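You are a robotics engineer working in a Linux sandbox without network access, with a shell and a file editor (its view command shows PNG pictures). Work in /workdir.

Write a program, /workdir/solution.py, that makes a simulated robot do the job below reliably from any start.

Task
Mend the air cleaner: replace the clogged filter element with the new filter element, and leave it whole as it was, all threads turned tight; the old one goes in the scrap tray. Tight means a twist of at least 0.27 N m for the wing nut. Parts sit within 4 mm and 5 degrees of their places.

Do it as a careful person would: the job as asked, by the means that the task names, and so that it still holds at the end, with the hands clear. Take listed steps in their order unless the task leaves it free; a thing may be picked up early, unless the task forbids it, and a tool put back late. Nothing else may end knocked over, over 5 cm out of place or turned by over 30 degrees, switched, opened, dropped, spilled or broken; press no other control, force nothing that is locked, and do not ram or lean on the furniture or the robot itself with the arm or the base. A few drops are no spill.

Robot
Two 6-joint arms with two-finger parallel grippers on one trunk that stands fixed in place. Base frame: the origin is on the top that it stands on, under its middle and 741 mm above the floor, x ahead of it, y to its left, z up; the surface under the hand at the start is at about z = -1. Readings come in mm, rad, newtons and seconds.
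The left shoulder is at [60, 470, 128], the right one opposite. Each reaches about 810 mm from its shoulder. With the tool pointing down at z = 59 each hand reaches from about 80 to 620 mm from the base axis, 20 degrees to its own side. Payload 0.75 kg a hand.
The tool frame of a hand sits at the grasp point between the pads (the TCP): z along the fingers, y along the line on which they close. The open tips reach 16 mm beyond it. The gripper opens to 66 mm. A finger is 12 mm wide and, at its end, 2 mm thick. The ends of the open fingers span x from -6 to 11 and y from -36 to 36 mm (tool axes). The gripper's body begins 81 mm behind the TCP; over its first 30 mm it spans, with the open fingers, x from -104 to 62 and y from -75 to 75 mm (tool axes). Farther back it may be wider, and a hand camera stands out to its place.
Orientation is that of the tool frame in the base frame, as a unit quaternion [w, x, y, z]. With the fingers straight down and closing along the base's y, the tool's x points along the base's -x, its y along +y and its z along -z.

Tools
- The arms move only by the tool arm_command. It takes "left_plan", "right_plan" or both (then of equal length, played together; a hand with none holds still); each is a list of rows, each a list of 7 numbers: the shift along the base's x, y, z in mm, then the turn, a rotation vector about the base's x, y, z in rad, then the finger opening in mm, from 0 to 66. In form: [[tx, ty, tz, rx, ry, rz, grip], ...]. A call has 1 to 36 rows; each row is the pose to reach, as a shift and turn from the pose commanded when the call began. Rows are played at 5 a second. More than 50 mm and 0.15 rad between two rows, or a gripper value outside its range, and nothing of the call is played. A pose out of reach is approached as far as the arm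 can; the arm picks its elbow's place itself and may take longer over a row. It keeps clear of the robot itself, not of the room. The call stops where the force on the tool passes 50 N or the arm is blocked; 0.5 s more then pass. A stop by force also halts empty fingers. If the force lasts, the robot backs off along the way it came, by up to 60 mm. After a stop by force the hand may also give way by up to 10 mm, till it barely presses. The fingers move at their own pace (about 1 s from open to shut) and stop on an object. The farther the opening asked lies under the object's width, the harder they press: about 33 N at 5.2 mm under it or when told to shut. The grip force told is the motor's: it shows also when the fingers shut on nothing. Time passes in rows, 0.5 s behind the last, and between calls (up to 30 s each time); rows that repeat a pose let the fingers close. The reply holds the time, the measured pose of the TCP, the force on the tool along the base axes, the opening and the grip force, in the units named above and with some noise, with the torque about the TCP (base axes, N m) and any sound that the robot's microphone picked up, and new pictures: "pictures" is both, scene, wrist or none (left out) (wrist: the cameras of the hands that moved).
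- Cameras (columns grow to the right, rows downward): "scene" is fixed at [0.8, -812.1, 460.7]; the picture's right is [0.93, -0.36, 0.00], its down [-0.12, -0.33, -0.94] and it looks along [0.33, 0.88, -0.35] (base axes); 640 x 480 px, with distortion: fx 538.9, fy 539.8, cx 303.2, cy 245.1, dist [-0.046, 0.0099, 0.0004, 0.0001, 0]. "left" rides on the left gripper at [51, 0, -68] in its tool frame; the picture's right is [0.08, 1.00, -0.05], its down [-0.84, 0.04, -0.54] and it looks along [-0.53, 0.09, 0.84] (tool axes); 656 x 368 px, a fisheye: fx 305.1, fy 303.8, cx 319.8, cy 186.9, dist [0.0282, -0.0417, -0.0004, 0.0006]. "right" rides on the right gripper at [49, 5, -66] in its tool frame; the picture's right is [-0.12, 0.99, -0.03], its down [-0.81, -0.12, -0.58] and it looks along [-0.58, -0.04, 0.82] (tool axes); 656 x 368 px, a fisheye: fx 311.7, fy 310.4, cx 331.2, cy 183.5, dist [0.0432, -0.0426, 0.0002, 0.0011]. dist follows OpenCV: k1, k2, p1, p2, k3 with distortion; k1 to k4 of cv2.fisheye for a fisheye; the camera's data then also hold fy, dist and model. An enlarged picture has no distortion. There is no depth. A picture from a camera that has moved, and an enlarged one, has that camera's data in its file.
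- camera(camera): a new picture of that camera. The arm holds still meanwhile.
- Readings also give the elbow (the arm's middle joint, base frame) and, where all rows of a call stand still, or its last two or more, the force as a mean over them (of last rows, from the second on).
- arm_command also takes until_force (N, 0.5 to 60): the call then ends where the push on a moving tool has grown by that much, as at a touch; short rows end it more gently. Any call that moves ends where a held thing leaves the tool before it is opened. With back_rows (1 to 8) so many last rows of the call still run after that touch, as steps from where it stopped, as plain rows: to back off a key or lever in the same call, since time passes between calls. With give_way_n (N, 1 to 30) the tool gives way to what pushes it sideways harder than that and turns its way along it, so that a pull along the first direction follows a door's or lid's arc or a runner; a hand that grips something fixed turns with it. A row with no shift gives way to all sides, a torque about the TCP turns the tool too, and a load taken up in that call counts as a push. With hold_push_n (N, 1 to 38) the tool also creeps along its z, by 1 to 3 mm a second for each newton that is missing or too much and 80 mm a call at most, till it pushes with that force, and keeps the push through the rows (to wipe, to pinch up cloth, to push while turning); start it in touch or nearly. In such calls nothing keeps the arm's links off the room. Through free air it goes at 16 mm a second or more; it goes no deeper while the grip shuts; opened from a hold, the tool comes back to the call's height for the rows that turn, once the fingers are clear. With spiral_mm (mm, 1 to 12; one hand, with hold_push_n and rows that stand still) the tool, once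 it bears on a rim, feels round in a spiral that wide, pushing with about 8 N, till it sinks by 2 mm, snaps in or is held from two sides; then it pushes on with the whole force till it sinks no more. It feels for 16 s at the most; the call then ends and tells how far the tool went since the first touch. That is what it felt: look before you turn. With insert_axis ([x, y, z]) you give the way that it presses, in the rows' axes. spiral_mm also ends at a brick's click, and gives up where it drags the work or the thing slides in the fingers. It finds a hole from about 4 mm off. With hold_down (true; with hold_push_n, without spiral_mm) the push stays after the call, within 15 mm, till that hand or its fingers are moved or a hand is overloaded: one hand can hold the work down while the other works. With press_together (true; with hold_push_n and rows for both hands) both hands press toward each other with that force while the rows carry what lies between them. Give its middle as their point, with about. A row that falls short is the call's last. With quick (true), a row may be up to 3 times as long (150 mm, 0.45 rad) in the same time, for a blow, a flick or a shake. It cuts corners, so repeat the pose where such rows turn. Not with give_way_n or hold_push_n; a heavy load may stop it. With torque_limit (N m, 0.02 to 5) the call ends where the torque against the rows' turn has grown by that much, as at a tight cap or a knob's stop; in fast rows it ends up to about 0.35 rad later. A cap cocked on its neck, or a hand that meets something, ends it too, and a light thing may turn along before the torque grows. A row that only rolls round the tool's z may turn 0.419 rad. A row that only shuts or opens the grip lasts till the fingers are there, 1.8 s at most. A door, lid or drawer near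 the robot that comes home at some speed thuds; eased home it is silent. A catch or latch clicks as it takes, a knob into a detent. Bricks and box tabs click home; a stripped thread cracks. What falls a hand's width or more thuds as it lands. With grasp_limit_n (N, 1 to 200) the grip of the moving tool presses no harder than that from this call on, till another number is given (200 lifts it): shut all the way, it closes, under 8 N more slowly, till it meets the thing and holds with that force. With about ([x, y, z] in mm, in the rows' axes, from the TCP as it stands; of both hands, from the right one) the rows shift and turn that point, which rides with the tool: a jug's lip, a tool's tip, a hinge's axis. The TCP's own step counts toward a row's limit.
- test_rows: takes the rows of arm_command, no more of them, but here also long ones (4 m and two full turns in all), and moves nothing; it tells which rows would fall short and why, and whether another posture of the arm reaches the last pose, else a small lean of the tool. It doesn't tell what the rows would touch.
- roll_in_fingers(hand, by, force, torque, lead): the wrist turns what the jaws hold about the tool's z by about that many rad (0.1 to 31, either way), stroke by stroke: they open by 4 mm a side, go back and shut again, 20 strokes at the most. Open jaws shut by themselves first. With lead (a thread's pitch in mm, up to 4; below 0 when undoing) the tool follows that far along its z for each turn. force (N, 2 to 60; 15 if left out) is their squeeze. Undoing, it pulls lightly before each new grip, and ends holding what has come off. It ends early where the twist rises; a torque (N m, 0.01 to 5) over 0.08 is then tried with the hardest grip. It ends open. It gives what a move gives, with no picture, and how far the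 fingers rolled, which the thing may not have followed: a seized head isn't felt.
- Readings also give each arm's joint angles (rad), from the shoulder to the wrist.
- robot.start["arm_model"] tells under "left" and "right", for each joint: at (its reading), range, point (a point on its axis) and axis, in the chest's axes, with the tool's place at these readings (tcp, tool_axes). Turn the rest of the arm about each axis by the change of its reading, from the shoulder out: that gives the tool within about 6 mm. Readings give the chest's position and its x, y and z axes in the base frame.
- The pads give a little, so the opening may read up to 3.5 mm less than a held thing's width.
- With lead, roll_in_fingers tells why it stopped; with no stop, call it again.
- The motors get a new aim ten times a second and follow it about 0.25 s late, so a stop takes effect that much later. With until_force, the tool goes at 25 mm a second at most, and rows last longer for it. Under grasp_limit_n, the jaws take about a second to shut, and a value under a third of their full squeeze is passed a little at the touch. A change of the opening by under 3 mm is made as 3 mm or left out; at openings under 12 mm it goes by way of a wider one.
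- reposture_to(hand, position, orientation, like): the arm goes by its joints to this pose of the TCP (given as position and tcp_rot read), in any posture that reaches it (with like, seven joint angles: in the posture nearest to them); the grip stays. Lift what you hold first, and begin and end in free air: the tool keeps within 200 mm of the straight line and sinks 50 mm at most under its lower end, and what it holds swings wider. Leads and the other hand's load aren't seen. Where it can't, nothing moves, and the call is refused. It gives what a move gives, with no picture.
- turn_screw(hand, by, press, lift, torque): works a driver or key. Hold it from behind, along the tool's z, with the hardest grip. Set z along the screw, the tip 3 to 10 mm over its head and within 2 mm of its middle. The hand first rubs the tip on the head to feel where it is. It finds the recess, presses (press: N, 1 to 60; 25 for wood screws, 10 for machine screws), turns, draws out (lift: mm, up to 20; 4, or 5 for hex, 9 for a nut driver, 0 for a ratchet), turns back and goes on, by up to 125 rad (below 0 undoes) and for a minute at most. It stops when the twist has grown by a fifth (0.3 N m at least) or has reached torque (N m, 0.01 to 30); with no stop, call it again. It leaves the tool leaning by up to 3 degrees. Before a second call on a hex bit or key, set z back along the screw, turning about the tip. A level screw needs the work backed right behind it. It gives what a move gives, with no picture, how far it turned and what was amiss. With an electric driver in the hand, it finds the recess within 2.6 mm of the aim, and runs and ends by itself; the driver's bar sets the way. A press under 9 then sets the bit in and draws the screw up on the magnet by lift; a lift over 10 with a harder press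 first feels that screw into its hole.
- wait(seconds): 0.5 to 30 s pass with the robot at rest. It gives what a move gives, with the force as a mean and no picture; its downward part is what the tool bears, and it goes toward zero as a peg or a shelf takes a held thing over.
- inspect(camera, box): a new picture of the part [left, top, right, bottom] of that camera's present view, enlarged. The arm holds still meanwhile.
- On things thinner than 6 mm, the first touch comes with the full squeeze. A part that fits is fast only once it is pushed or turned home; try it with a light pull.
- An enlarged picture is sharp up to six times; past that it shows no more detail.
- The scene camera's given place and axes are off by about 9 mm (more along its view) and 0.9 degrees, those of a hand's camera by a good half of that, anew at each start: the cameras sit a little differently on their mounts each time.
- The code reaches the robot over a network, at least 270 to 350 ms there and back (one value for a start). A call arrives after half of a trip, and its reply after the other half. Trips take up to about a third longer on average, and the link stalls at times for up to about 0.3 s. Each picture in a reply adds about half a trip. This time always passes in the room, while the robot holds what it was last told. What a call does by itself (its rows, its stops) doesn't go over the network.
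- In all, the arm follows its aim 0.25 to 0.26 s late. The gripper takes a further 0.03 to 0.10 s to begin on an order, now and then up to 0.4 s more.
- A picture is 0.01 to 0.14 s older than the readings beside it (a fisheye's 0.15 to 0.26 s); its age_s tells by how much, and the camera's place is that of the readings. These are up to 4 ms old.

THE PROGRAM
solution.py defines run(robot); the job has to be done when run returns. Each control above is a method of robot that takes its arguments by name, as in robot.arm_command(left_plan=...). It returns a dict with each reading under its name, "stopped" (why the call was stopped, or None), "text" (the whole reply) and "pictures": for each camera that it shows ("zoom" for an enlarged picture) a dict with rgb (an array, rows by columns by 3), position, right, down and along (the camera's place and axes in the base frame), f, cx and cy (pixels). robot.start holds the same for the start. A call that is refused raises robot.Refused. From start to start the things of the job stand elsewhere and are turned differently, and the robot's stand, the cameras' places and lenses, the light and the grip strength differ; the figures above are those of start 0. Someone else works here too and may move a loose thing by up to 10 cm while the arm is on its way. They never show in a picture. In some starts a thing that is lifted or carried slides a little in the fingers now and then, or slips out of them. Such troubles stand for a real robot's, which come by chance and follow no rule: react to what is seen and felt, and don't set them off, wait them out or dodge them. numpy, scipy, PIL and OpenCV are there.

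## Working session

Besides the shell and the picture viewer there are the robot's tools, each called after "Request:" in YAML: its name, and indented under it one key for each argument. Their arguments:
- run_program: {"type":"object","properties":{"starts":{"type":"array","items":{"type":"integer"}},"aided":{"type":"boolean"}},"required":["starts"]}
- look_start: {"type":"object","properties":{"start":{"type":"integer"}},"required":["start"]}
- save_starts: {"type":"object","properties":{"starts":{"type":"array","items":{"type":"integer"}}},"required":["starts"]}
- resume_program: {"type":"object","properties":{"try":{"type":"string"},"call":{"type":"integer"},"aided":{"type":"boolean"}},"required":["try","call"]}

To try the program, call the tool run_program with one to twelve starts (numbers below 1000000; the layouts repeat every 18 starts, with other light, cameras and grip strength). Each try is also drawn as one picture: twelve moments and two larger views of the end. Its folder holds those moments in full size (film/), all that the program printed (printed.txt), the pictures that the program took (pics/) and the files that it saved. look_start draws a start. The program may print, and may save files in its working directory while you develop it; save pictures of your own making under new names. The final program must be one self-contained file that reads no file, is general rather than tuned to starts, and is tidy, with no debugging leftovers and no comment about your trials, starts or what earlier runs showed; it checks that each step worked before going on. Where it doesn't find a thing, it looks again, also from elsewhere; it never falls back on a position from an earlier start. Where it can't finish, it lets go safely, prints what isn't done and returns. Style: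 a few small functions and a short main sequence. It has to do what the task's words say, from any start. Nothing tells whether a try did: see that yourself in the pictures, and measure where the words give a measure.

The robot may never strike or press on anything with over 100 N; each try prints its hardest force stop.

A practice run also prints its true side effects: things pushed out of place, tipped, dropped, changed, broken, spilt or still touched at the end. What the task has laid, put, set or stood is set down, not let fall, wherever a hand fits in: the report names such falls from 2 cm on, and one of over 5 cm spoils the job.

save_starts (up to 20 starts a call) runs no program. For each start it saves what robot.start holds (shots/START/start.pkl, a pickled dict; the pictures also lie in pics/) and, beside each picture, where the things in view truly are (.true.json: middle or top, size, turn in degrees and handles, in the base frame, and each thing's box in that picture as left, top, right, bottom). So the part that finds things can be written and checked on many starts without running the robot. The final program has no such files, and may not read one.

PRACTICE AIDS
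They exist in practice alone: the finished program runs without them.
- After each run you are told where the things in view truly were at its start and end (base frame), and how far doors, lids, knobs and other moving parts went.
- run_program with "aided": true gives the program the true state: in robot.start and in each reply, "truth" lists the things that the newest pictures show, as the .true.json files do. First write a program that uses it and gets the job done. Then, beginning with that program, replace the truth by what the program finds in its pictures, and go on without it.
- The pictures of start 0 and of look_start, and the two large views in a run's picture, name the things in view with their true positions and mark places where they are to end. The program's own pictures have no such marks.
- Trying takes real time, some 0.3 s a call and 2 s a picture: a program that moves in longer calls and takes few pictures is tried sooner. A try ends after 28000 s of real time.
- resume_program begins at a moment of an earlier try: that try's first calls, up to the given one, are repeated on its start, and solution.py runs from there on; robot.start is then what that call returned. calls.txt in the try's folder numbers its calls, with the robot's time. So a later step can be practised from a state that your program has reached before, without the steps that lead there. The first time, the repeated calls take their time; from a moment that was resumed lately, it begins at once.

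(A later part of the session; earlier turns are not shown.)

```bash
cd /workdir && cat build.sh && wc -l src/* && cat src/a_base.py src/b_see.py
```

```text
cd /workdir; cat src/[a-y]_*.py > lib.py; cat src/[a-z]_*.py > solution.py; python3 -c "import solution"
  108 src/a_base.py
  265 src/b_see.py
  256 src/c_kin.py
  135 src/d_find.py
  181 src/e_cell.py
  311 src/f_handle.py
  137 src/g_nut.py
   73 src/y_debug.py
   42 src/z_main.py
 1508 total
"""Replace the filter element of the air cleaner.

Lengths are in mm and angles in rad. The parts' shapes are given in design units; the
factor from those to mm is measured at each start, together with the arms' own errors.
"""
from itertools import islice, product

import cv2
import numpy as np
from scipy.ndimage import gaussian_filter1d, map_coordinates
from scipy.optimize import least_squares
from scipy.spatial.transform import Rotation

UP = np.array([0.0, 0.0, 1.0])
DOWN = np.diag([-1.0, 1.0, -1.0])


class Trouble(Exception):
    """A step did not work."""


# ---------------------------------------------------------------- geometry

def turn(vector):
    return cv2.Rodrigues(np.asarray(vector, float))[0]


def turn_of(matrix):
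    return Rotation.from_matrix(matrix).as_rotvec()


def rot_y(angle):
    c, s = np.cos(angle), np.sin(angle)
    return np.array([[c, 0, s], [0, 1, 0], [-s, 0, c]])


def rot_z(angle):
    c, s = np.cos(angle), np.sin(angle)
    return np.array([[c, -s, 0], [s, c, 0], [0, 0, 1]])


def length(vector):
    return np.linalg.norm(vector, axis=-1)


def unit(vector):
    return vector / (length(vector)[..., None] + 1e-12)


def flat_distance(a, b):
    return length(np.asarray(a)[..., :2] - np.asarray(b)[..., :2])


def bearing(vector):
    return np.arctan2(vector[1], vector[0])


def wrap(angle, period=2 * np.pi):
    return (angle + period / 2) % period - period / 2


def box(middle, half, step):
    """Places on a grid about the middle."""
    ticks = [np.arange(-int(h / step), int(h / step) + 1) * step for h in half]
    return middle + np.stack(np.meshgrid(*ticks), -1).reshape(-1, 3)


def rings(profile, count=16):
    """Points on coaxial circles given as (radius, height)."""
    angles = np.linspace(0, 2 * np.pi, count, endpoint=False)
    return np.array([(r * np.cos(a), r * np.sin(a), z) for r, z in profile for a in angles])


class Pose:
    """A rigid placement: place p and axes R."""

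    def __init__(self, p=(0, 0, 0), R=np.eye(3)):
        self.p, self.R = np.array(p, float), np.array(R, float)

    def __matmul__(self, other):
        return Pose(self.p + self.R @ other.p, self.R @ other.R)

    def __call__(self, points):
        return self.p + np.asarray(points, float) @ self.R.T

    def inverse(self):
        return Pose(-self.R.T @ self.p, self.R.T)

    def shifted(self, shift):
        return Pose(self.p + shift, self.R)

    def raised(self, height):
        return self.shifted(UP * height)

    def nudged(self, step):
        return Pose(self.p + step[:3], turn(step[3:]) @ self.R)

    def step_to(self, other):
        return np.r_[other.p - self.p, turn_of(other.R @ self.R.T)]

    @property
    def tilt(self):
        return np.arccos(np.clip(self.R[2, 2], -1, 1))

    @property
    def yaw(self):
        return bearing(self.R[:, 0])


# ---------------------------------------------------------------- pictures

class View:
    """A picture together with the pose of the camera that took it."""

    def __init__(self, picture, pose=None):
        self.rgb = picture["rgb"]
        self.focal = np.array([picture["f"], picture.get("fy", picture["f"])])
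        self.middle = np.array([picture["cx"], picture["cy"]])
        self.model, self.dist = picture.get("model"), picture.get("dist")
        self.pose = pose or told_pose(picture)
        self.size = np.array(self.rgb.shape[1::-1])
        self.clear = np.pad(np.ones(self.size[::-1] - 6, np.uint8), 3)
        self.features = {}

    def project(self, points):
        local = (np.asarray(points, float) - self.pose.p) @ self.pose.R
        side = length(local[..., :2]) + 1e-9
        if self.model == "fisheye":
            t = np.minimum(np.arctan2(side, local[..., 2]), 1.4)
            out = t * (1 + sum(k * t ** (2 * i + 2) for i, k in enumerate(self.dist)))
        else:
            out = side / np.maximum(local[..., 2], 0.1 * side)
        return local[..., :2] * (out / side)[..., None] * self.focal + self.middle

    def hide(self, points):
        """Mark what lies behind the hull of these points as unseen."""
        cv2.fillConvexPoly(self.clear, cv2.convexHull(self.project(points).astype(np.int32)), 0)

    def shows(self, pixels):
        column, row = np.moveaxis(np.clip(pixels, 0, self.size - 1).astype(int), -1, 0)
        return self.clear[row, column] > 0

    def reduced(self, factor):
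        """The same view with fewer pixels."""
        size = tuple(int(n // factor) for n in self.size)
        share = size[0] / self.size[0]
        cx, cy = (self.middle + 0.5) * share - 0.5
        rgb = cv2.resize(self.rgb, size, interpolation=cv2.INTER_AREA)
        view = View({"rgb": rgb, "f": self.focal[0] * share, "cx": cx, "cy": cy}, self.pose)
        view.clear &= cv2.resize(self.clear, size)
        return view

    def feature(self, name):
        """A map that is high on things of the named look."""
        if name not in self.features:
            r, g, b = cv2.split(cv2.GaussianBlur(self.rgb.astype(np.float32), (0, 0), 0.8))
            self.features[name] = FEATURES[name](r, g, b)
        return self.features[name]

    def sample(self, name, pixels):
        return sample(self.feature(name), pixels)


def grain(*channels):
    """The way that edges run, as a complex number of twice their normal's angle; 0 where plain."""
    slopes = [cv2.GaussianBlur(np.log(c + 15), (0, 0), 2) for c in channels]
    slopes = [cv2.Sobel(c, -1, 1, 0) + 1j * cv2.Sobel(c, -1, 0, 1) for c in slopes]
    return sum(s ** 2 for s in slopes) / (sum(abs(s) ** 2 for s in slopes) + 0.012)


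def above_median(image):
    return image - np.median(image)


def grime(r, g, b):
    """High on what is darker and browner than the table, but not red."""
    brown = above_median(np.log((r + 15) / (b + 15))) - 0.3 * above_median(np.log(g + 15))
    return np.minimum(brown + 0.03, 0.35 - FEATURES["red"](r, g, b))


def edges(*channels):
    """The greatest contrast among near pixels."""
    logs = [cv2.GaussianBlur(np.log(c + 15), (0, 0), 1) for c in channels]
    return np.max([cv2.morphologyEx(c, cv2.MORPH_GRADIENT, np.ones((5, 5))) for c in logs], 0)


FEATURES = {
    "grain": grain,
    "r": lambda r, g, b: r,
    "g": lambda r, g, b: g,
    "b": lambda r, g, b: b,
    "blue": lambda r, g, b: (b - r) / (b + r + 30),
    "red": lambda r, g, b: (r - np.maximum(g, b)) / (r + np.maximum(g, b) + 30),
    "dark": lambda r, g, b: -0.5 * above_median(np.log(np.max([r, g, b], 0) + 10)),
    "grime": grime,
    "edges": edges,
    "glint": lambda r, g, b: 0.65 * edges(r, g, b),
}


def told_pose(picture):
    axes = np.array([picture["right"], picture["down"], picture["along"]]).T
    return Pose(picture["position"], Rotation.from_matrix(axes).as_matrix())


def sample(image, pixels):
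    return map_coordinates(image, [pixels[..., 1], pixels[..., 0]], order=1, mode="nearest")


class Outline:
    """Points on a thing's edges, with the way along each edge and the way out of the thing.

    Of a hull, only the points on the silhouette count. With faces (the normals of the two
    faces that meet in each point), a point counts where one of them is turned to the camera.
    """

    def __init__(self, points, along, out, feature=None, hull=False, faces=None, sharp=True):
        self.points, self.along, self.out = points, along, out
        self.feature, self.hull, self.faces, self.sharp = feature, hull, faces, sharp

    def facing(self, view, pose):
        if self.faces is None:
            return np.ones(len(self.points), bool)
        sight = pose.inverse()(view.pose.p) - self.points
        first, second = ((self.faces * sight[:, None]).sum(2) > 0).T
        return (first != second) | (first & self.sharp)

    def seen(self, view, pose):
        """The points that can show, their pixels and their outward normals in the picture."""
        pixels = view.project(pose(self.points))
        tangent = view.project(pose(self.points + 0.01 * self.along)) - pixels
        normal = unit(tangent[:, ::-1] * [1, -1])
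        keep = view.shows(pixels) & self.facing(view, pose)
        if self.hull:
            out = pixels - pixels.mean(0)
            corners = cv2.convexHull(pixels.astype(np.float32), returnPoints=False)[:, 0]
            keep &= np.isin(np.arange(len(pixels)), corners)
        else:
            out = view.project(pose(self.points + 0.01 * self.out)) - pixels
        normal *= np.where((normal * out).sum(1) < 0, -1, 1)[:, None]
        return self.points[keep], pixels[keep], normal[keep]


def circles(profile, feature, scale=1.0, hull=True, count=96):
    """Outline of coaxial circles given as (radius, height); a negative radius is a bore."""
    angle = np.linspace(0, 2 * np.pi, count, endpoint=False)
    radial = np.c_[np.cos(angle), np.sin(angle), 0 * angle]
    points = np.vstack([radial * abs(r) + UP * z for r, z in profile]) * scale
    out = np.vstack([radial * np.sign(r) for r, _ in profile])
    return Outline(points, np.cross(UP, out), out, feature, hull)


def lines(segments, feature, scale=1.0, spacing=0.8):
    """Outline of straight edges given as (start, end, way out)."""
    points, along, out = [], [], []
    for start, end, way in segments:
        start, end = np.array(start, float), np.array(end, float)
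        count = max(2, int(length(end - start) / spacing))
        for share in np.linspace(0, 1, count + 2)[1:-1]:
            points.append(start + (end - start) * share)
            along.append(unit(end - start))
            out.append(way)
    return Outline(np.array(points) * scale, np.array(along), np.array(out, float), feature)


def prism(corners, depth, scale, spacing=1.3):
    """Outline of a prism with rounded sides; its corners run counter-clockwise about depth."""
    corners, depth = np.array(corners, float), np.array(depth, float)
    sides = np.roll(corners, -1, 0) - corners
    normals, axis = unit(np.cross(sides, depth)), unit(depth)
    rows = []
    for corner, side, normal, before in zip(corners, sides, normals, np.roll(normals, 1, 0)):
        for start, run, other in ((corner, side, -axis), (corner + depth, side, axis), (corner, depth, before)):
            count = max(1, round(length(run) / spacing))
            rows += [(start + run * (i + 0.5) / count, unit(run), normal, (normal, other), run is side)
                     for i in range(count)]
    points, along, out, faces, sharp = map(np.array, zip(*rows))
    return Outline(points * scale, along, out, faces=faces, sharp=sharp)


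def find_edges(view, feature, pixels, normals, reach):
    """Along each normal, the offset of the edge where the feature falls, and whether there is one.

    Colour is blurrier than brightness, so a near search goes by the plain contrast.
    """
    offsets = np.arange(-reach - 3, reach + 3.01, 0.5)
    spots = pixels[:, None] + normals[:, None] * offsets[:, None]

    def fall_of(name):
        return -2 * gaussian_filter1d(view.sample(name, spots), 1.2, axis=1, order=1)

    fall = fall_of(feature or "g")
    found = fall.max(1) > 0.012
    if reach <= 4 or feature is None:
        fall = length(np.stack([fall_of(name) for name in ("r", "g", "b")], -1))
        found = (found | (feature is None)) & (fall.max(1) > 2.5)
    best = np.clip((fall * (1 - 0.5 * (offsets / offsets[-1]) ** 2)).argmax(1), 1, len(offsets) - 2)
    before, peak, after = (fall[np.arange(len(best)), best + i] for i in (-1, 0, 1))
    fine = np.clip((before - after) / (2 * np.minimum(before - 2 * peak + after, -1e-9)), -1, 1)
    offset = offsets[best] + 0.5 * fine
    return offset, found & (abs(offset) < reach)


class Fit:
    """A pose found in pictures, the share of the outline that matched, and its information."""

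    def __init__(self, pose, match, information):
        self.pose, self.match, self.information = pose, match, information


def fit_outlines(views, outlines, guess, spread, reaches=(24, 16, 10, 6, 4, 3, 2)):
    """Move the guess till the outlines lie on edges; spread tells how far it may be off."""
    pose, prior = guess, np.diag(1 / np.asarray(spread, float) ** 2)
    for reach in reaches:
        slopes, misses, found = [], [], []
        for view in views:
            for outline in outlines:
                points, pixels, normals = outline.seen(view, pose)
                offset, there = find_edges(view, outline.feature, pixels, normals, reach)
                moved = [view.project(pose.nudged(1e-4 * e)(points)) - pixels for e in np.eye(6)]
                slopes.append(1e4 * (np.array(moved) * normals).sum(2).T)
                misses.append(offset)
                found.append(there)
        slopes, misses, found = np.vstack(slopes), np.hstack(misses), np.hstack(found)
        step, back = np.zeros(6), pose.step_to(guess)
        for width in reach * np.array([1, 0.5, 0.3, 0.2, 0.15, 0.15]):
            weight = found / (1 + ((misses - slopes @ step) / (2 * width)) ** 2) ** 2 / (5 * width) ** 2
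            information = slopes.T @ (slopes * weight[:, None])
            step = np.linalg.solve(information + prior, slopes.T @ (weight * misses) + prior @ back)
        pose = pose.nudged(step)
    matched = found & (abs(misses - slopes @ step) < 1.2)
    return Fit(pose, matched.sum() / max(len(matched), 30), information)


def best_poses(views, outlines, turns, places, count=1):
    """The turns, each at its best place, where the outlines run along edges best, with their scores."""
    scores = np.zeros((len(turns), len(places)))
    for view in views:
        for score, axes in zip(scores, turns):
            facing = [o.facing(view, Pose(places.mean(0), axes)) for o in outlines]
            points = np.vstack([o.points[keep] for o, keep in zip(outlines, facing)]) @ axes.T
            along = np.vstack([o.along[keep] for o, keep in zip(outlines, facing)]) @ axes.T
            middle = places.mean(0) + points
            normal = unit(view.project(middle + 0.01 * along) - view.project(middle)) @ [1j, -1]
            pixels = view.project(places[:, None] + points)
            shown = view.shows(pixels)
            agreement = (view.sample("grain", pixels) * normal.conj() ** 2).real * shown
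            score += agreement.sum(1) / np.maximum(shown.sum(1), len(points) / 2)
    return [(Pose(places[scores[i].argmax()], turns[i]), scores[i].max() / len(views))
            for i in np.argsort(-scores.max(1))[:count]]


def evidence(views, feature, level, points):
    """For each point, from 1 where the views show the feature to -1 where they don't; 0 if unseen."""
    votes, seen = 0, 0
    for view in views:
        pixels = view.project(points)
        known = view.shows(pixels)
        votes += known * np.clip((view.sample(feature, pixels) - level) / 0.04, -1, 1)
        seen += known
    return votes / np.maximum(seen, 1)


def best_places(views, places, feature, inside, outside):
    """Places where the points inside show the feature and those outside don't, with scores, the best first."""
    scores = np.array([sign * evidence(views, feature, 0.15, places[:, None] + points).mean(1)
                       for points, sign in ((inside, 1), (outside, -1))])
    total, radius = scores.mean(0) + scores.min(0), length(outside[:, :2]).min()
    while total.max() > -np.inf:
        best = total.argmax()
        near = flat_distance(places, places[best]) < radius
        yield places[near & (total > total[best] - 0.02)].mean(0), scores[:, best].min()
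        total[near] = -np.inf
```

```bash
cd /workdir && cat src/c_kin.py src/d_find.py
```

```text
# ---------------------------------------------------------------- arms

UPPER_ARM, FOREARM, HAND, ELBOW_SET = 305.85, 300.0, 199.8, 0.196
FULL_REACH = 700  # from the shoulder, with the hand leaning out
TIP_X, TIP_Z = 4.0, 16.0
TIPS = np.array([TIP_X, 0, TIP_Z])  # middle of the finger tips in the tool frame
PADS = TIPS - [0, 0, 4]
FINGER = np.array([(10, 0, 17), (10, 3, 17), (-2, 0, 17), (-30, 6, -55), (-30, 45, -55), (19, 36, -28),
                   (24, 48, -50)])


def forward(shoulder, q):
    """Pose of the tool for six joint angles."""
    base = rot_z(q[0])
    forearm = base @ rot_y(q[1] + q[2])
    tool = forearm @ rot_z(q[3]) @ rot_y(q[4]) @ rot_z(q[5])
    elbow = shoulder + UPPER_ARM * (base @ rot_y(q[1] + ELBOW_SET))[:, 2]
    return Pose(elbow + FOREARM * forearm[:, 2] + HAND * tool[:, 2], tool)


def inverse(shoulder, pose):
    """Joint angles, elbow up, for a pose of the tool; out of reach, the arm is stretched."""
    wrist = pose.p - HAND * pose.R[:, 2] - shoulder
    cosine = (wrist @ wrist - UPPER_ARM ** 2 - FOREARM ** 2) / (2 * UPPER_ARM * FOREARM)
    bend = np.arccos(np.clip(cosine, -1, 1))
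    upper = np.arctan2(length(wrist[:2]), wrist[2])
    upper -= np.arctan2(FOREARM * np.sin(bend), UPPER_ARM + FOREARM * np.cos(bend))
    m = (rot_z(bearing(wrist)) @ rot_y(upper + bend)).T @ pose.R
    return np.array([bearing(wrist), upper - ELBOW_SET, bend + ELBOW_SET, np.arctan2(m[1, 2], m[0, 2]),
                     np.arccos(np.clip(m[2, 2], -1, 1)), np.arctan2(m[2, 1], -m[2, 0])])


def slack(q):
    """The two ends of the band in which each joint rests off its command."""
    reach = UPPER_ARM * np.sin(q[1] + ELBOW_SET) + FOREARM * np.sin(q[1] + q[2])
    reach += 50 * np.sin(q[1] + q[2] + q[4])
    middle = np.array([0, 0.063 * (reach - 92), 6.5, 0, 0, 0]) / 1000
    half = np.array([2.5, 4.5 + 0.031 * reach, 8.5, 2.8, 4, 3]) / 1000
    return np.array([middle - half, middle + half])


def finger_edges(opening, rise=22):
    """The fingers' edges that the hand's camera sees, in the tool frame."""
    edges = []
    for side in (1, -1):
        near = np.array([TIP_X + 5, side * opening / 2, TIP_Z])
        far, outer = near - [10, 0, 0], near + [0, side * 1.5, 0]
        edges += [(outer + rise * np.array([0.17, 0.5 * side, -1]), outer, (1, 0, 0)),
                  (near, far, (0, -side, 0)),
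                  (far, far + rise * np.array([-0.38, 0.1 * side, -1]), (0, -side, 0))]
    return edges


class Arm:
    """One arm with its hand and camera; poses are true ones, as far as it is calibrated."""

    def __init__(self, robot, name):
        self.robot, self.name = robot, name
        self.side = 1 if name == "left" else -1
        self.shoulder = np.add(robot.start["arm_model"][name]["point"][1], robot.start["chest position"])
        self.offsets, self.mount_error = np.zeros(6), np.zeros(6)
        self.read(robot.start)
        self.lag, self.slack_error = np.zeros(6), np.zeros((2, 6))
        self.grip, self.adrift = 66.0, True
        self.load = None  # the part in the fingers
        self.grasped = self.held = None  # its pose in the tool frame: when it was taken, and as last seen
        self.lens = robot.start["pictures"][name]
        self.told_mount = forward(self.shoulder, self.q).inverse() @ told_pose(self.lens)

    def read(self, reply):
        w, *xyz = reply[self.name + "_tcp_rot"]
        told = Pose(reply[self.name + "_position"], Rotation.from_quat([*xyz, w]).as_matrix())
        self.q = inverse(self.shoulder, told)
        self.opening = reply[self.name + "_opening"]
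        self.twist = np.dot(reply[self.name + "_moment"], told.R[:, 2])
        self.support = reply[self.name + "_wrist_force"][2]
        self.reply = reply

    @property
    def pose(self):
        return forward(self.shoulder, self.q + self.offsets)

    @property
    def mount(self):
        return self.told_mount.nudged(self.mount_error)

    def joints(self, pose):
        return inverse(self.shoulder, pose) - self.offsets

    def reaches(self, pose, bend=0.5):
        q = self.joints(pose)
        return (bend < q[2] - ELBOW_SET < 2.5 and q[1] < 1.15 and abs(q[3]) < 1.4
                and 0.3 < q[4] < 2.13 and abs(q[5]) < 2.9)

    def command(self, targets, grip=None, contact=False, **options):
        """Pass through joint targets, leading each joint by the slack that it takes up."""
        if self.adrift and not contact:
            self.anchor()
        self.grip = self.grip if grip is None else float(np.clip(grip, 0, 66))
        before, lag, rows = self.q, self.lag, []
        for target in targets:
            low, high = slack(target) + self.slack_error
            ways = [target - before > 4e-4, before - target > 4e-4]
            margin = np.minimum((high - low) / 2, 0.007)
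            led = np.select(ways, [low, high], np.clip(lag, low + margin, high - margin))
            if abs(led - lag).max() > 0.02:
                rows.append(before - led)
            rows.append(target - led)
            before, lag = np.where(ways[0] | ways[1], target, before), led
        rows = self.in_short_steps(rows)
        q0 = self.q
        if not all(self.play(part, **options) for part in np.array_split(rows, len(rows) // 36 + 1)):
            return False
        _trace(self, q0, targets, lag, contact)
        if not contact:
            learnt = np.array([0.2, 0.4, 0.3, 0.15, 0.15, 0.15]) * (self.lag - lag) * ways
            self.slack_error = np.clip(self.slack_error + learnt, -0.008, 0.008)
        return True

    def anchor(self):
        """Give the present command outright; commands by rows are relative, and so they drift."""
        row = self.q - self.lag
        pose = forward(self.shoulder, row)
        *xyz, w = Rotation.from_matrix(pose.R).as_quat()
        try:
            self.read(self.robot.reposture_to(hand=self.name, position=list(pose.p), orientation=[w, *xyz],
                                              like=self.reply[self.name + "_joint angles"]))
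        except self.robot.Refused as e:
            note("refused", str(e)[:200])
            return
        self.lag, self.adrift = self.q - row, False

    def in_short_steps(self, rows):
        short = [self.q - self.lag]
        for row in rows:
            step = forward(self.shoulder, short[-1]).step_to(forward(self.shoulder, row))
            count = int(max(length(step[:3]) / 45, length(step[3:]) / 0.14)) + 1
            short += list(np.linspace(short[-1], row, count + 1)[1:])
        return short[1:]

    def play(self, rows, **options):
        """Send joint commands; False if the call was cut short."""
        start = forward(self.shoulder, self.q - self.lag)
        plan = [[*start.step_to(forward(self.shoulder, row)), self.grip] for row in rows]
        self.read(self.robot.arm_command(**{self.name + "_plan": plan}, **options))
        whole = not self.reply["stopped"] and "out of reach" not in self.reply["text"]
        self.lag = (self.q - rows[-1]) * whole
        if self.load:
            part = self.load
            part.pose = self.pose @ self.held
            if self.opening < 0.6 * part.width or "left the tool" in self.reply["text"]:
                self.load = None
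                raise Trouble(f"the {part.name} slipped out of the fingers")
        return whole

    def path(self, pose, step):
        """Joint targets along the straight way from here to the pose."""
        first, last, here = self.q, self.joints(pose), self.pose
        targets = [first]
        for share in np.linspace(0, 1, 61)[1:]:
            axes = forward(self.shoulder, first + share * (last - first) + self.offsets).R
            targets.append(self.joints(Pose(here.p + share * (pose.p - here.p), axes)))
        targets = np.unwrap(targets, axis=0)
        poses = [forward(self.shoulder, q) for q in targets]
        steps = np.array([a.step_to(b) for a, b in zip(poses, poses[1:])])
        rows = np.r_[0, np.cumsum(np.maximum(length(steps[:, :3]) / step, length(steps[:, 3:]) / 0.115))]
        marks = np.linspace(0, rows[-1], int(rows[-1]) + 2)[1:]
        return np.array([np.interp(marks, rows, joint) for joint in targets.T]).T

    def move(self, pose, grip=None, step=30, **options):
        return self.command(self.path(pose, step), grip, **options)

    def correct(self, pose, point=TIPS, flat=0.7, height=1.2, tries=8):
        """Trim the pose with as few of the big joints as will do, since those stick the most."""
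        allowed = np.array([flat, flat, height, 0.02, 0.02, 0.02])

        def frame(q):
            return forward(self.shoulder, q + self.offsets) @ Pose(point)

        for _ in range(tries):
            miss = frame(self.q).step_to(pose @ Pose(point)) / allowed
            if abs(miss).max() < 1 and _ > 3 or _ == tries - 1: note("  corrected", _, miss * allowed * [1, 1, 1, 57, 57, 57])
            if abs(miss).max() < 1:
                return True
            slopes = np.array([frame(self.q).step_to(frame(self.q + 1e-4 * e)) / allowed for e in np.eye(6)]).T
            for held in ([0, 1, 2], [0, 1], [1, 2], [1], []):
                free = slopes * ~np.isin(np.arange(6), held) * 1e4
                change = np.linalg.lstsq(free, miss, rcond=1e-9)[0]
                if abs(miss - free @ change).max() < 0.75:
                    break
            count = int(abs(change).max() / 0.03) + 1
            if not self.command(np.linspace(self.q, self.q + change, count + 1)[1:]):
                break
        return False

    def settle(self, pose, grip=None, step=30, **options):
        self.move(pose, grip, step)
        return self.correct(pose, **options)

    def set_grip(self, grip, **options):
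        """Take the strain off the arm, move the fingers and wait till they are at rest."""
        self.play([self.q - np.r_[(slack(self.q) + self.slack_error).mean(0)[:5], self.lag[5]]])
        self.grip, self.adrift = float(np.clip(grip, 0, 66)), True
        p0 = self.pose
        for _ in range(4):
            before = self.opening
            self.read(self.robot.arm_command(**{self.name + "_plan": [[0] * 6 + [self.grip]]}, **options))
            if min(abs(self.opening - before), abs(self.opening - self.grip)) < 1:
                break
        if length(p0.p - self.pose.p) > 2: note("  grip shift", grip, (self.pose.p - p0.p) @ p0.R)
        return self.opening

    def has(self, part, tool):
        """Note that the part was gripped with the tool at that pose; the fingers centre what they grip."""
        self.load, self.held = part, tool.inverse() @ part.pose
        self.held.p[1] = np.sign(self.held.p[1]) * part.grasp_offset
        self.grasped = self.held

    def zoom(self, point, radius, masked=True):
        """An enlarged view of the ball of that radius about the point."""
        whole = View(self.lens, self.pose @ self.mount)
        half = whole.focal[0] * np.arcsin(min(0.75, radius / length(point - whole.pose.p)))
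        half = max(half, 56)
        middle = np.clip(whole.project(point), [half, 20], whole.size - [half, 20])
        span = np.array([half, min(half, middle[1], whole.size[1] - middle[1])])
        frame = [int(v) for v in np.r_[middle - span, middle + span]]
        picture = self.robot.inspect(camera=self.name, box=frame)["pictures"]["zoom"]
        told_tool = told_pose(picture) @ self.told_mount.inverse()
        tool = forward(self.shoulder, inverse(self.shoulder, told_tool) + self.offsets)
        view = View(picture, tool @ self.mount)
        view.tool, view.opening = tool, self.opening
        for side in (1, -1) if masked else ():
            view.hide(tool((FINGER + [0, self.opening / 2, 0]) * [1, side, 1]))
        return view

    def aimed(self, point, back, lean=0.0, roll=0.0, sway=0.0):
        """The tool's pose that far back from a point, leaning away from the shoulder."""
        axes = rot_z(bearing(point - self.shoulder)) @ turn([sway, -lean, 0]) @ DOWN @ rot_z(roll)
        return Pose(point - back * axes[:, 2], axes)

    def least_lean(self, point, back, bend=0.6):
        """The smallest lean at which the tool reaches that far back from the point."""
        for lean in np.arange(0, 1.0, 0.01):
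            if self.reaches(self.aimed(point, back, lean), bend):
                return lean
        raise Trouble("a place is out of reach")

    def eased(self, pose, pivot=TIPS, bend=0.55):
        """The pose, leant about a point of the tool by no more than it takes to reach it."""
        axis = np.cross(unit((pose.p - self.shoulder) * [1, 1, 0]), UP)
        for lean in sorted(np.arange(-80, 100) / 100, key=abs):
            leant = (pose @ Pose(pivot)).nudged(np.r_[0, 0, 0, lean * axis]) @ Pose(-pivot)
            if self.reaches(leant, bend):
                return leant
        raise Trouble("a place is out of reach")


# ---------------------------------------------------------------- the parts

# Design units. Heights on the cleaner count from the top of its lid; circles are (radius, height).
CLEANER = [(57, -57), (62.05, -45.3), (61, -24), (59.1, -15.2)]
WASHER = [(12.1, 0.5), (12.1, 7.5)]
WING = [(5.8, 8.6), (9.5, 16.8), (10.8, 17.6), (14.8, 17.6), (16.1, 16.5), (16.7, 11.5), (11, 2.5), (6.3, 1.3)]
STUD_TIP, TABLE = 14.0, -122.2
USUAL_SCALE = 1.17
TRAY_HEIGHT = 32  # mm


class Part:
    """A round part with its origin at its foot; pose is where it was last known to be."""

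    reaches, least_score, least_hint = (10, 8, 6, 4, 3, 2), 0.48, 0.2

    def __init__(self, name, scale, levels, size, grasp, outlines, feature, inside, outside):
        self.name, self.outlines, self.feature = name, outlines, feature
        self.seat, self.entry = levels
        self.radius, self.height = scale * np.array(size)
        self.grasp_offset, self.grasp_height, self.width = scale * np.array(grasp)
        self.inside, self.outside = scale * rings(inside), scale * rings(outside)
        self.large = self.radius > 30
        self.pose = self.aside = None

    def hints(self, views, places):
        """Those of the places where something that looks like the part shows."""
        for place, score in islice(best_places(views, places, self.feature, self.inside, self.outside), 3):
            note("hint " + self.name, place, score)
            if score > self.least_hint:
                yield place

    def match(self, views, turns, middle, span, spread):
        """Try the outlines at these turns within the span of the middle; gives the best pose and its score."""
        places = box(middle, span, self.radius / 40 + 0.3)
        (guess, _), = best_poses([view.reduced(2) for view in views], self.outlines, turns, places)
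        pose = fit_outlines(views, self.outlines, guess, spread, self.reaches).pose
        return best_poses(views, self.outlines, [pose.R], pose.p[None])[0]

    def measure_held(self, view, held):
        """The part's pose in the tool frame, from a view given in that frame, and how well it shows."""
        sway = 0.1 if self.large else 0.01
        return self.match([view], [held.R], held.p, (9, 0, 0), [3, 0.5, 3, sway, sway, 1e-3])

    def lies(self):
        """Sets of turns that the part may lie in, the likeliest first."""
        yield [np.eye(3)]
        yield [turn(tilt) for tilt in rings([(0.15, 0), (0.35, 0)], 8)]

    def refine(self, views, rough):
        pose, score = self.match(views, [rough.R], rough.p, [self.radius / 20 + 1] * 3, [4, 4, 4, 0.1, 0.1, 1e-3])
        colours = {name: evidence(views, name, 0.15, pose(self.inside)).mean() > 0 for name in ("red", "blue")}
        return pose, score * all(shows == (name == self.feature) for name, shows in colours.items())

    def measure(self, views, around):
        """The part's pose in close views of about where it lies, and how well it shows."""
        small, found = [view.reduced(4) for view in views], []
        span, step = self.radius / 2 + 6, self.radius / 18 + 0.4
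        for rise, turns in product((4.5, 12 + self.radius / 5), self.lies()):
            roughs = best_poses(small, self.outlines, turns, box(around, (span, span, rise), step), 4)
            found += [self.refine(views, rough) for rough, _ in roughs]
            pose, score = max(found, key=lambda each: each[1])
            if score > 1.2 * self.least_score:
                break
        return pose, score


class Nut(Part):
    """The wing nut; it mirrors what is near, so it is known by its edges alone."""

    reaches, least_score, least_hint = (6, 4, 3, 2), 0.33, 0.65

    def __init__(self, scale):
        bore = circles([(-2.94, 8.1), (-2.94, 0.6)], None, scale, False, 20)
        bore.faces = np.repeat([(UP, UP), (-UP, -UP)], 20, 0)
        hub = prism(rings([(6.5, 0.3)], 30), (0, 0, 8.1), scale)
        wings = [prism([(end * r, -1.7 * end, z) for r, z in WING], (0, 3.4 * end, 0), scale) for end in (1, -1)]
        super().__init__("wing nut", scale, (8, STUD_TIP), (17, 17.6), (0, 6, 12), [bore, hub, *wings],
                         "glint", [(3, 6), (6.5, 6)], [(25, 6), (30, 6)])

    def lies(self):
        yield [rot_z(a) for a in np.arange(0, np.pi, 0.12)]

    def refine(self, views, rough):
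        turns = [rot_z(a) @ rough.R for a in (-0.06, 0, 0.06)]
        return self.match(views, turns, rough.p, (1.7, 1.7, 2.5), [1, 1, 1, 0.01, 0.01, 0.1])

    def measure_held(self, view, held):
        turns = [held.R @ rot_z(a) for a in np.arange(-0.55, 0.56, 0.05)]
        return self.match([view], turns, held.p, (7, 1, 0), [1.5, 1, 1.5, 0.01, 0.01, 0.1])


def make_parts(scale):
    def element(name, feature, edge):
        outlines = [circles([(54.3, 35.5), (-39.6, 35.5)], edge, scale, False)]
        return Part(name, scale, (-53.5, -45.3), (54.3, 35.5), (47, 24, 14), outlines, feature,
                    [(43, 35.5), (51, 35.5)], [(20, 35.5), (61, 35.5), (70, 35.5)])

    washer = Part("sealing washer", scale, (0, STUD_TIP), (12, 8), (0, 6.3, 23),
                  [circles(WASHER, "red", scale, count=48), circles([(-2.9, 8)], None, scale, False, 24)],
                  "red", [(6, 8), (10, 8)], [(17, 4), (21, 4)])
    lid = Part("lid", scale, (-24, STUD_TIP - 6), (61, 24), (0, 16.5, 40),
               [circles([(61, 0), (59.1, 8.8)], "blue", scale),
                circles([(18.5, 24.2), (-2.9, 24.2)], None, scale, False, 24)],
               "blue", [(26, 11), (42, 10), (56, 9)], [(68, 4), (78, 4)])
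    return Nut(scale), washer, lid, element("clogged element", "grime", None), element("new element", "red", "red")


def tray_in(views, height):
    """The middle of the tray's rim if the views show it whole, else None."""
    x, y = np.mgrid[-100:700:3, -750:750:3]
    places = np.dstack([x, y, np.full(x.shape, height)])
    count, blobs = cv2.connectedComponents((evidence(views, "red", 0.15, places) > 0.1).astype(np.uint8))
    for blob in range(1, count):
        points = places[blobs == blob][:, :2]
        middle, sides, _ = cv2.minAreaRect(points.astype(np.float32))
        if 155 < min(sides) and max(sides) < min(220, min(sides) + 18) and 9 * len(points) > 0.4 * np.prod(sides):
            return np.r_[middle, height]
    return None


def fit_fingers(views):
    """The true pose of the tool as the fingers show it in views from one place."""
    shifts = box(0, (14, 14, 16), 1.6) @ views[0].tool.R.T
    score, outlines = 0, [lines(finger_edges(view.opening), "dark") for view in views]
    for view, outline in zip(views, outlines):
        points, _, normals = (part[::2] for part in outline.seen(view, view.tool))
        pixels = view.project(view.tool(points) + shifts[:, None])
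        dark = cv2.GaussianBlur(view.feature("dark"), (0, 0), 3)
        contrast = sample(dark, pixels - 5 * normals) - sample(dark, pixels + 5 * normals)
        score += np.clip(contrast, -0.15, 0.15).mean(1)
    guess = views[0].tool.shifted(shifts[score.argmax()])
    return fit_outlines(views[:1], outlines[:1], guess, [2, 2, 2, 0.006, 0.006, 0.006], (10, 8, 6, 4, 3, 2))
```

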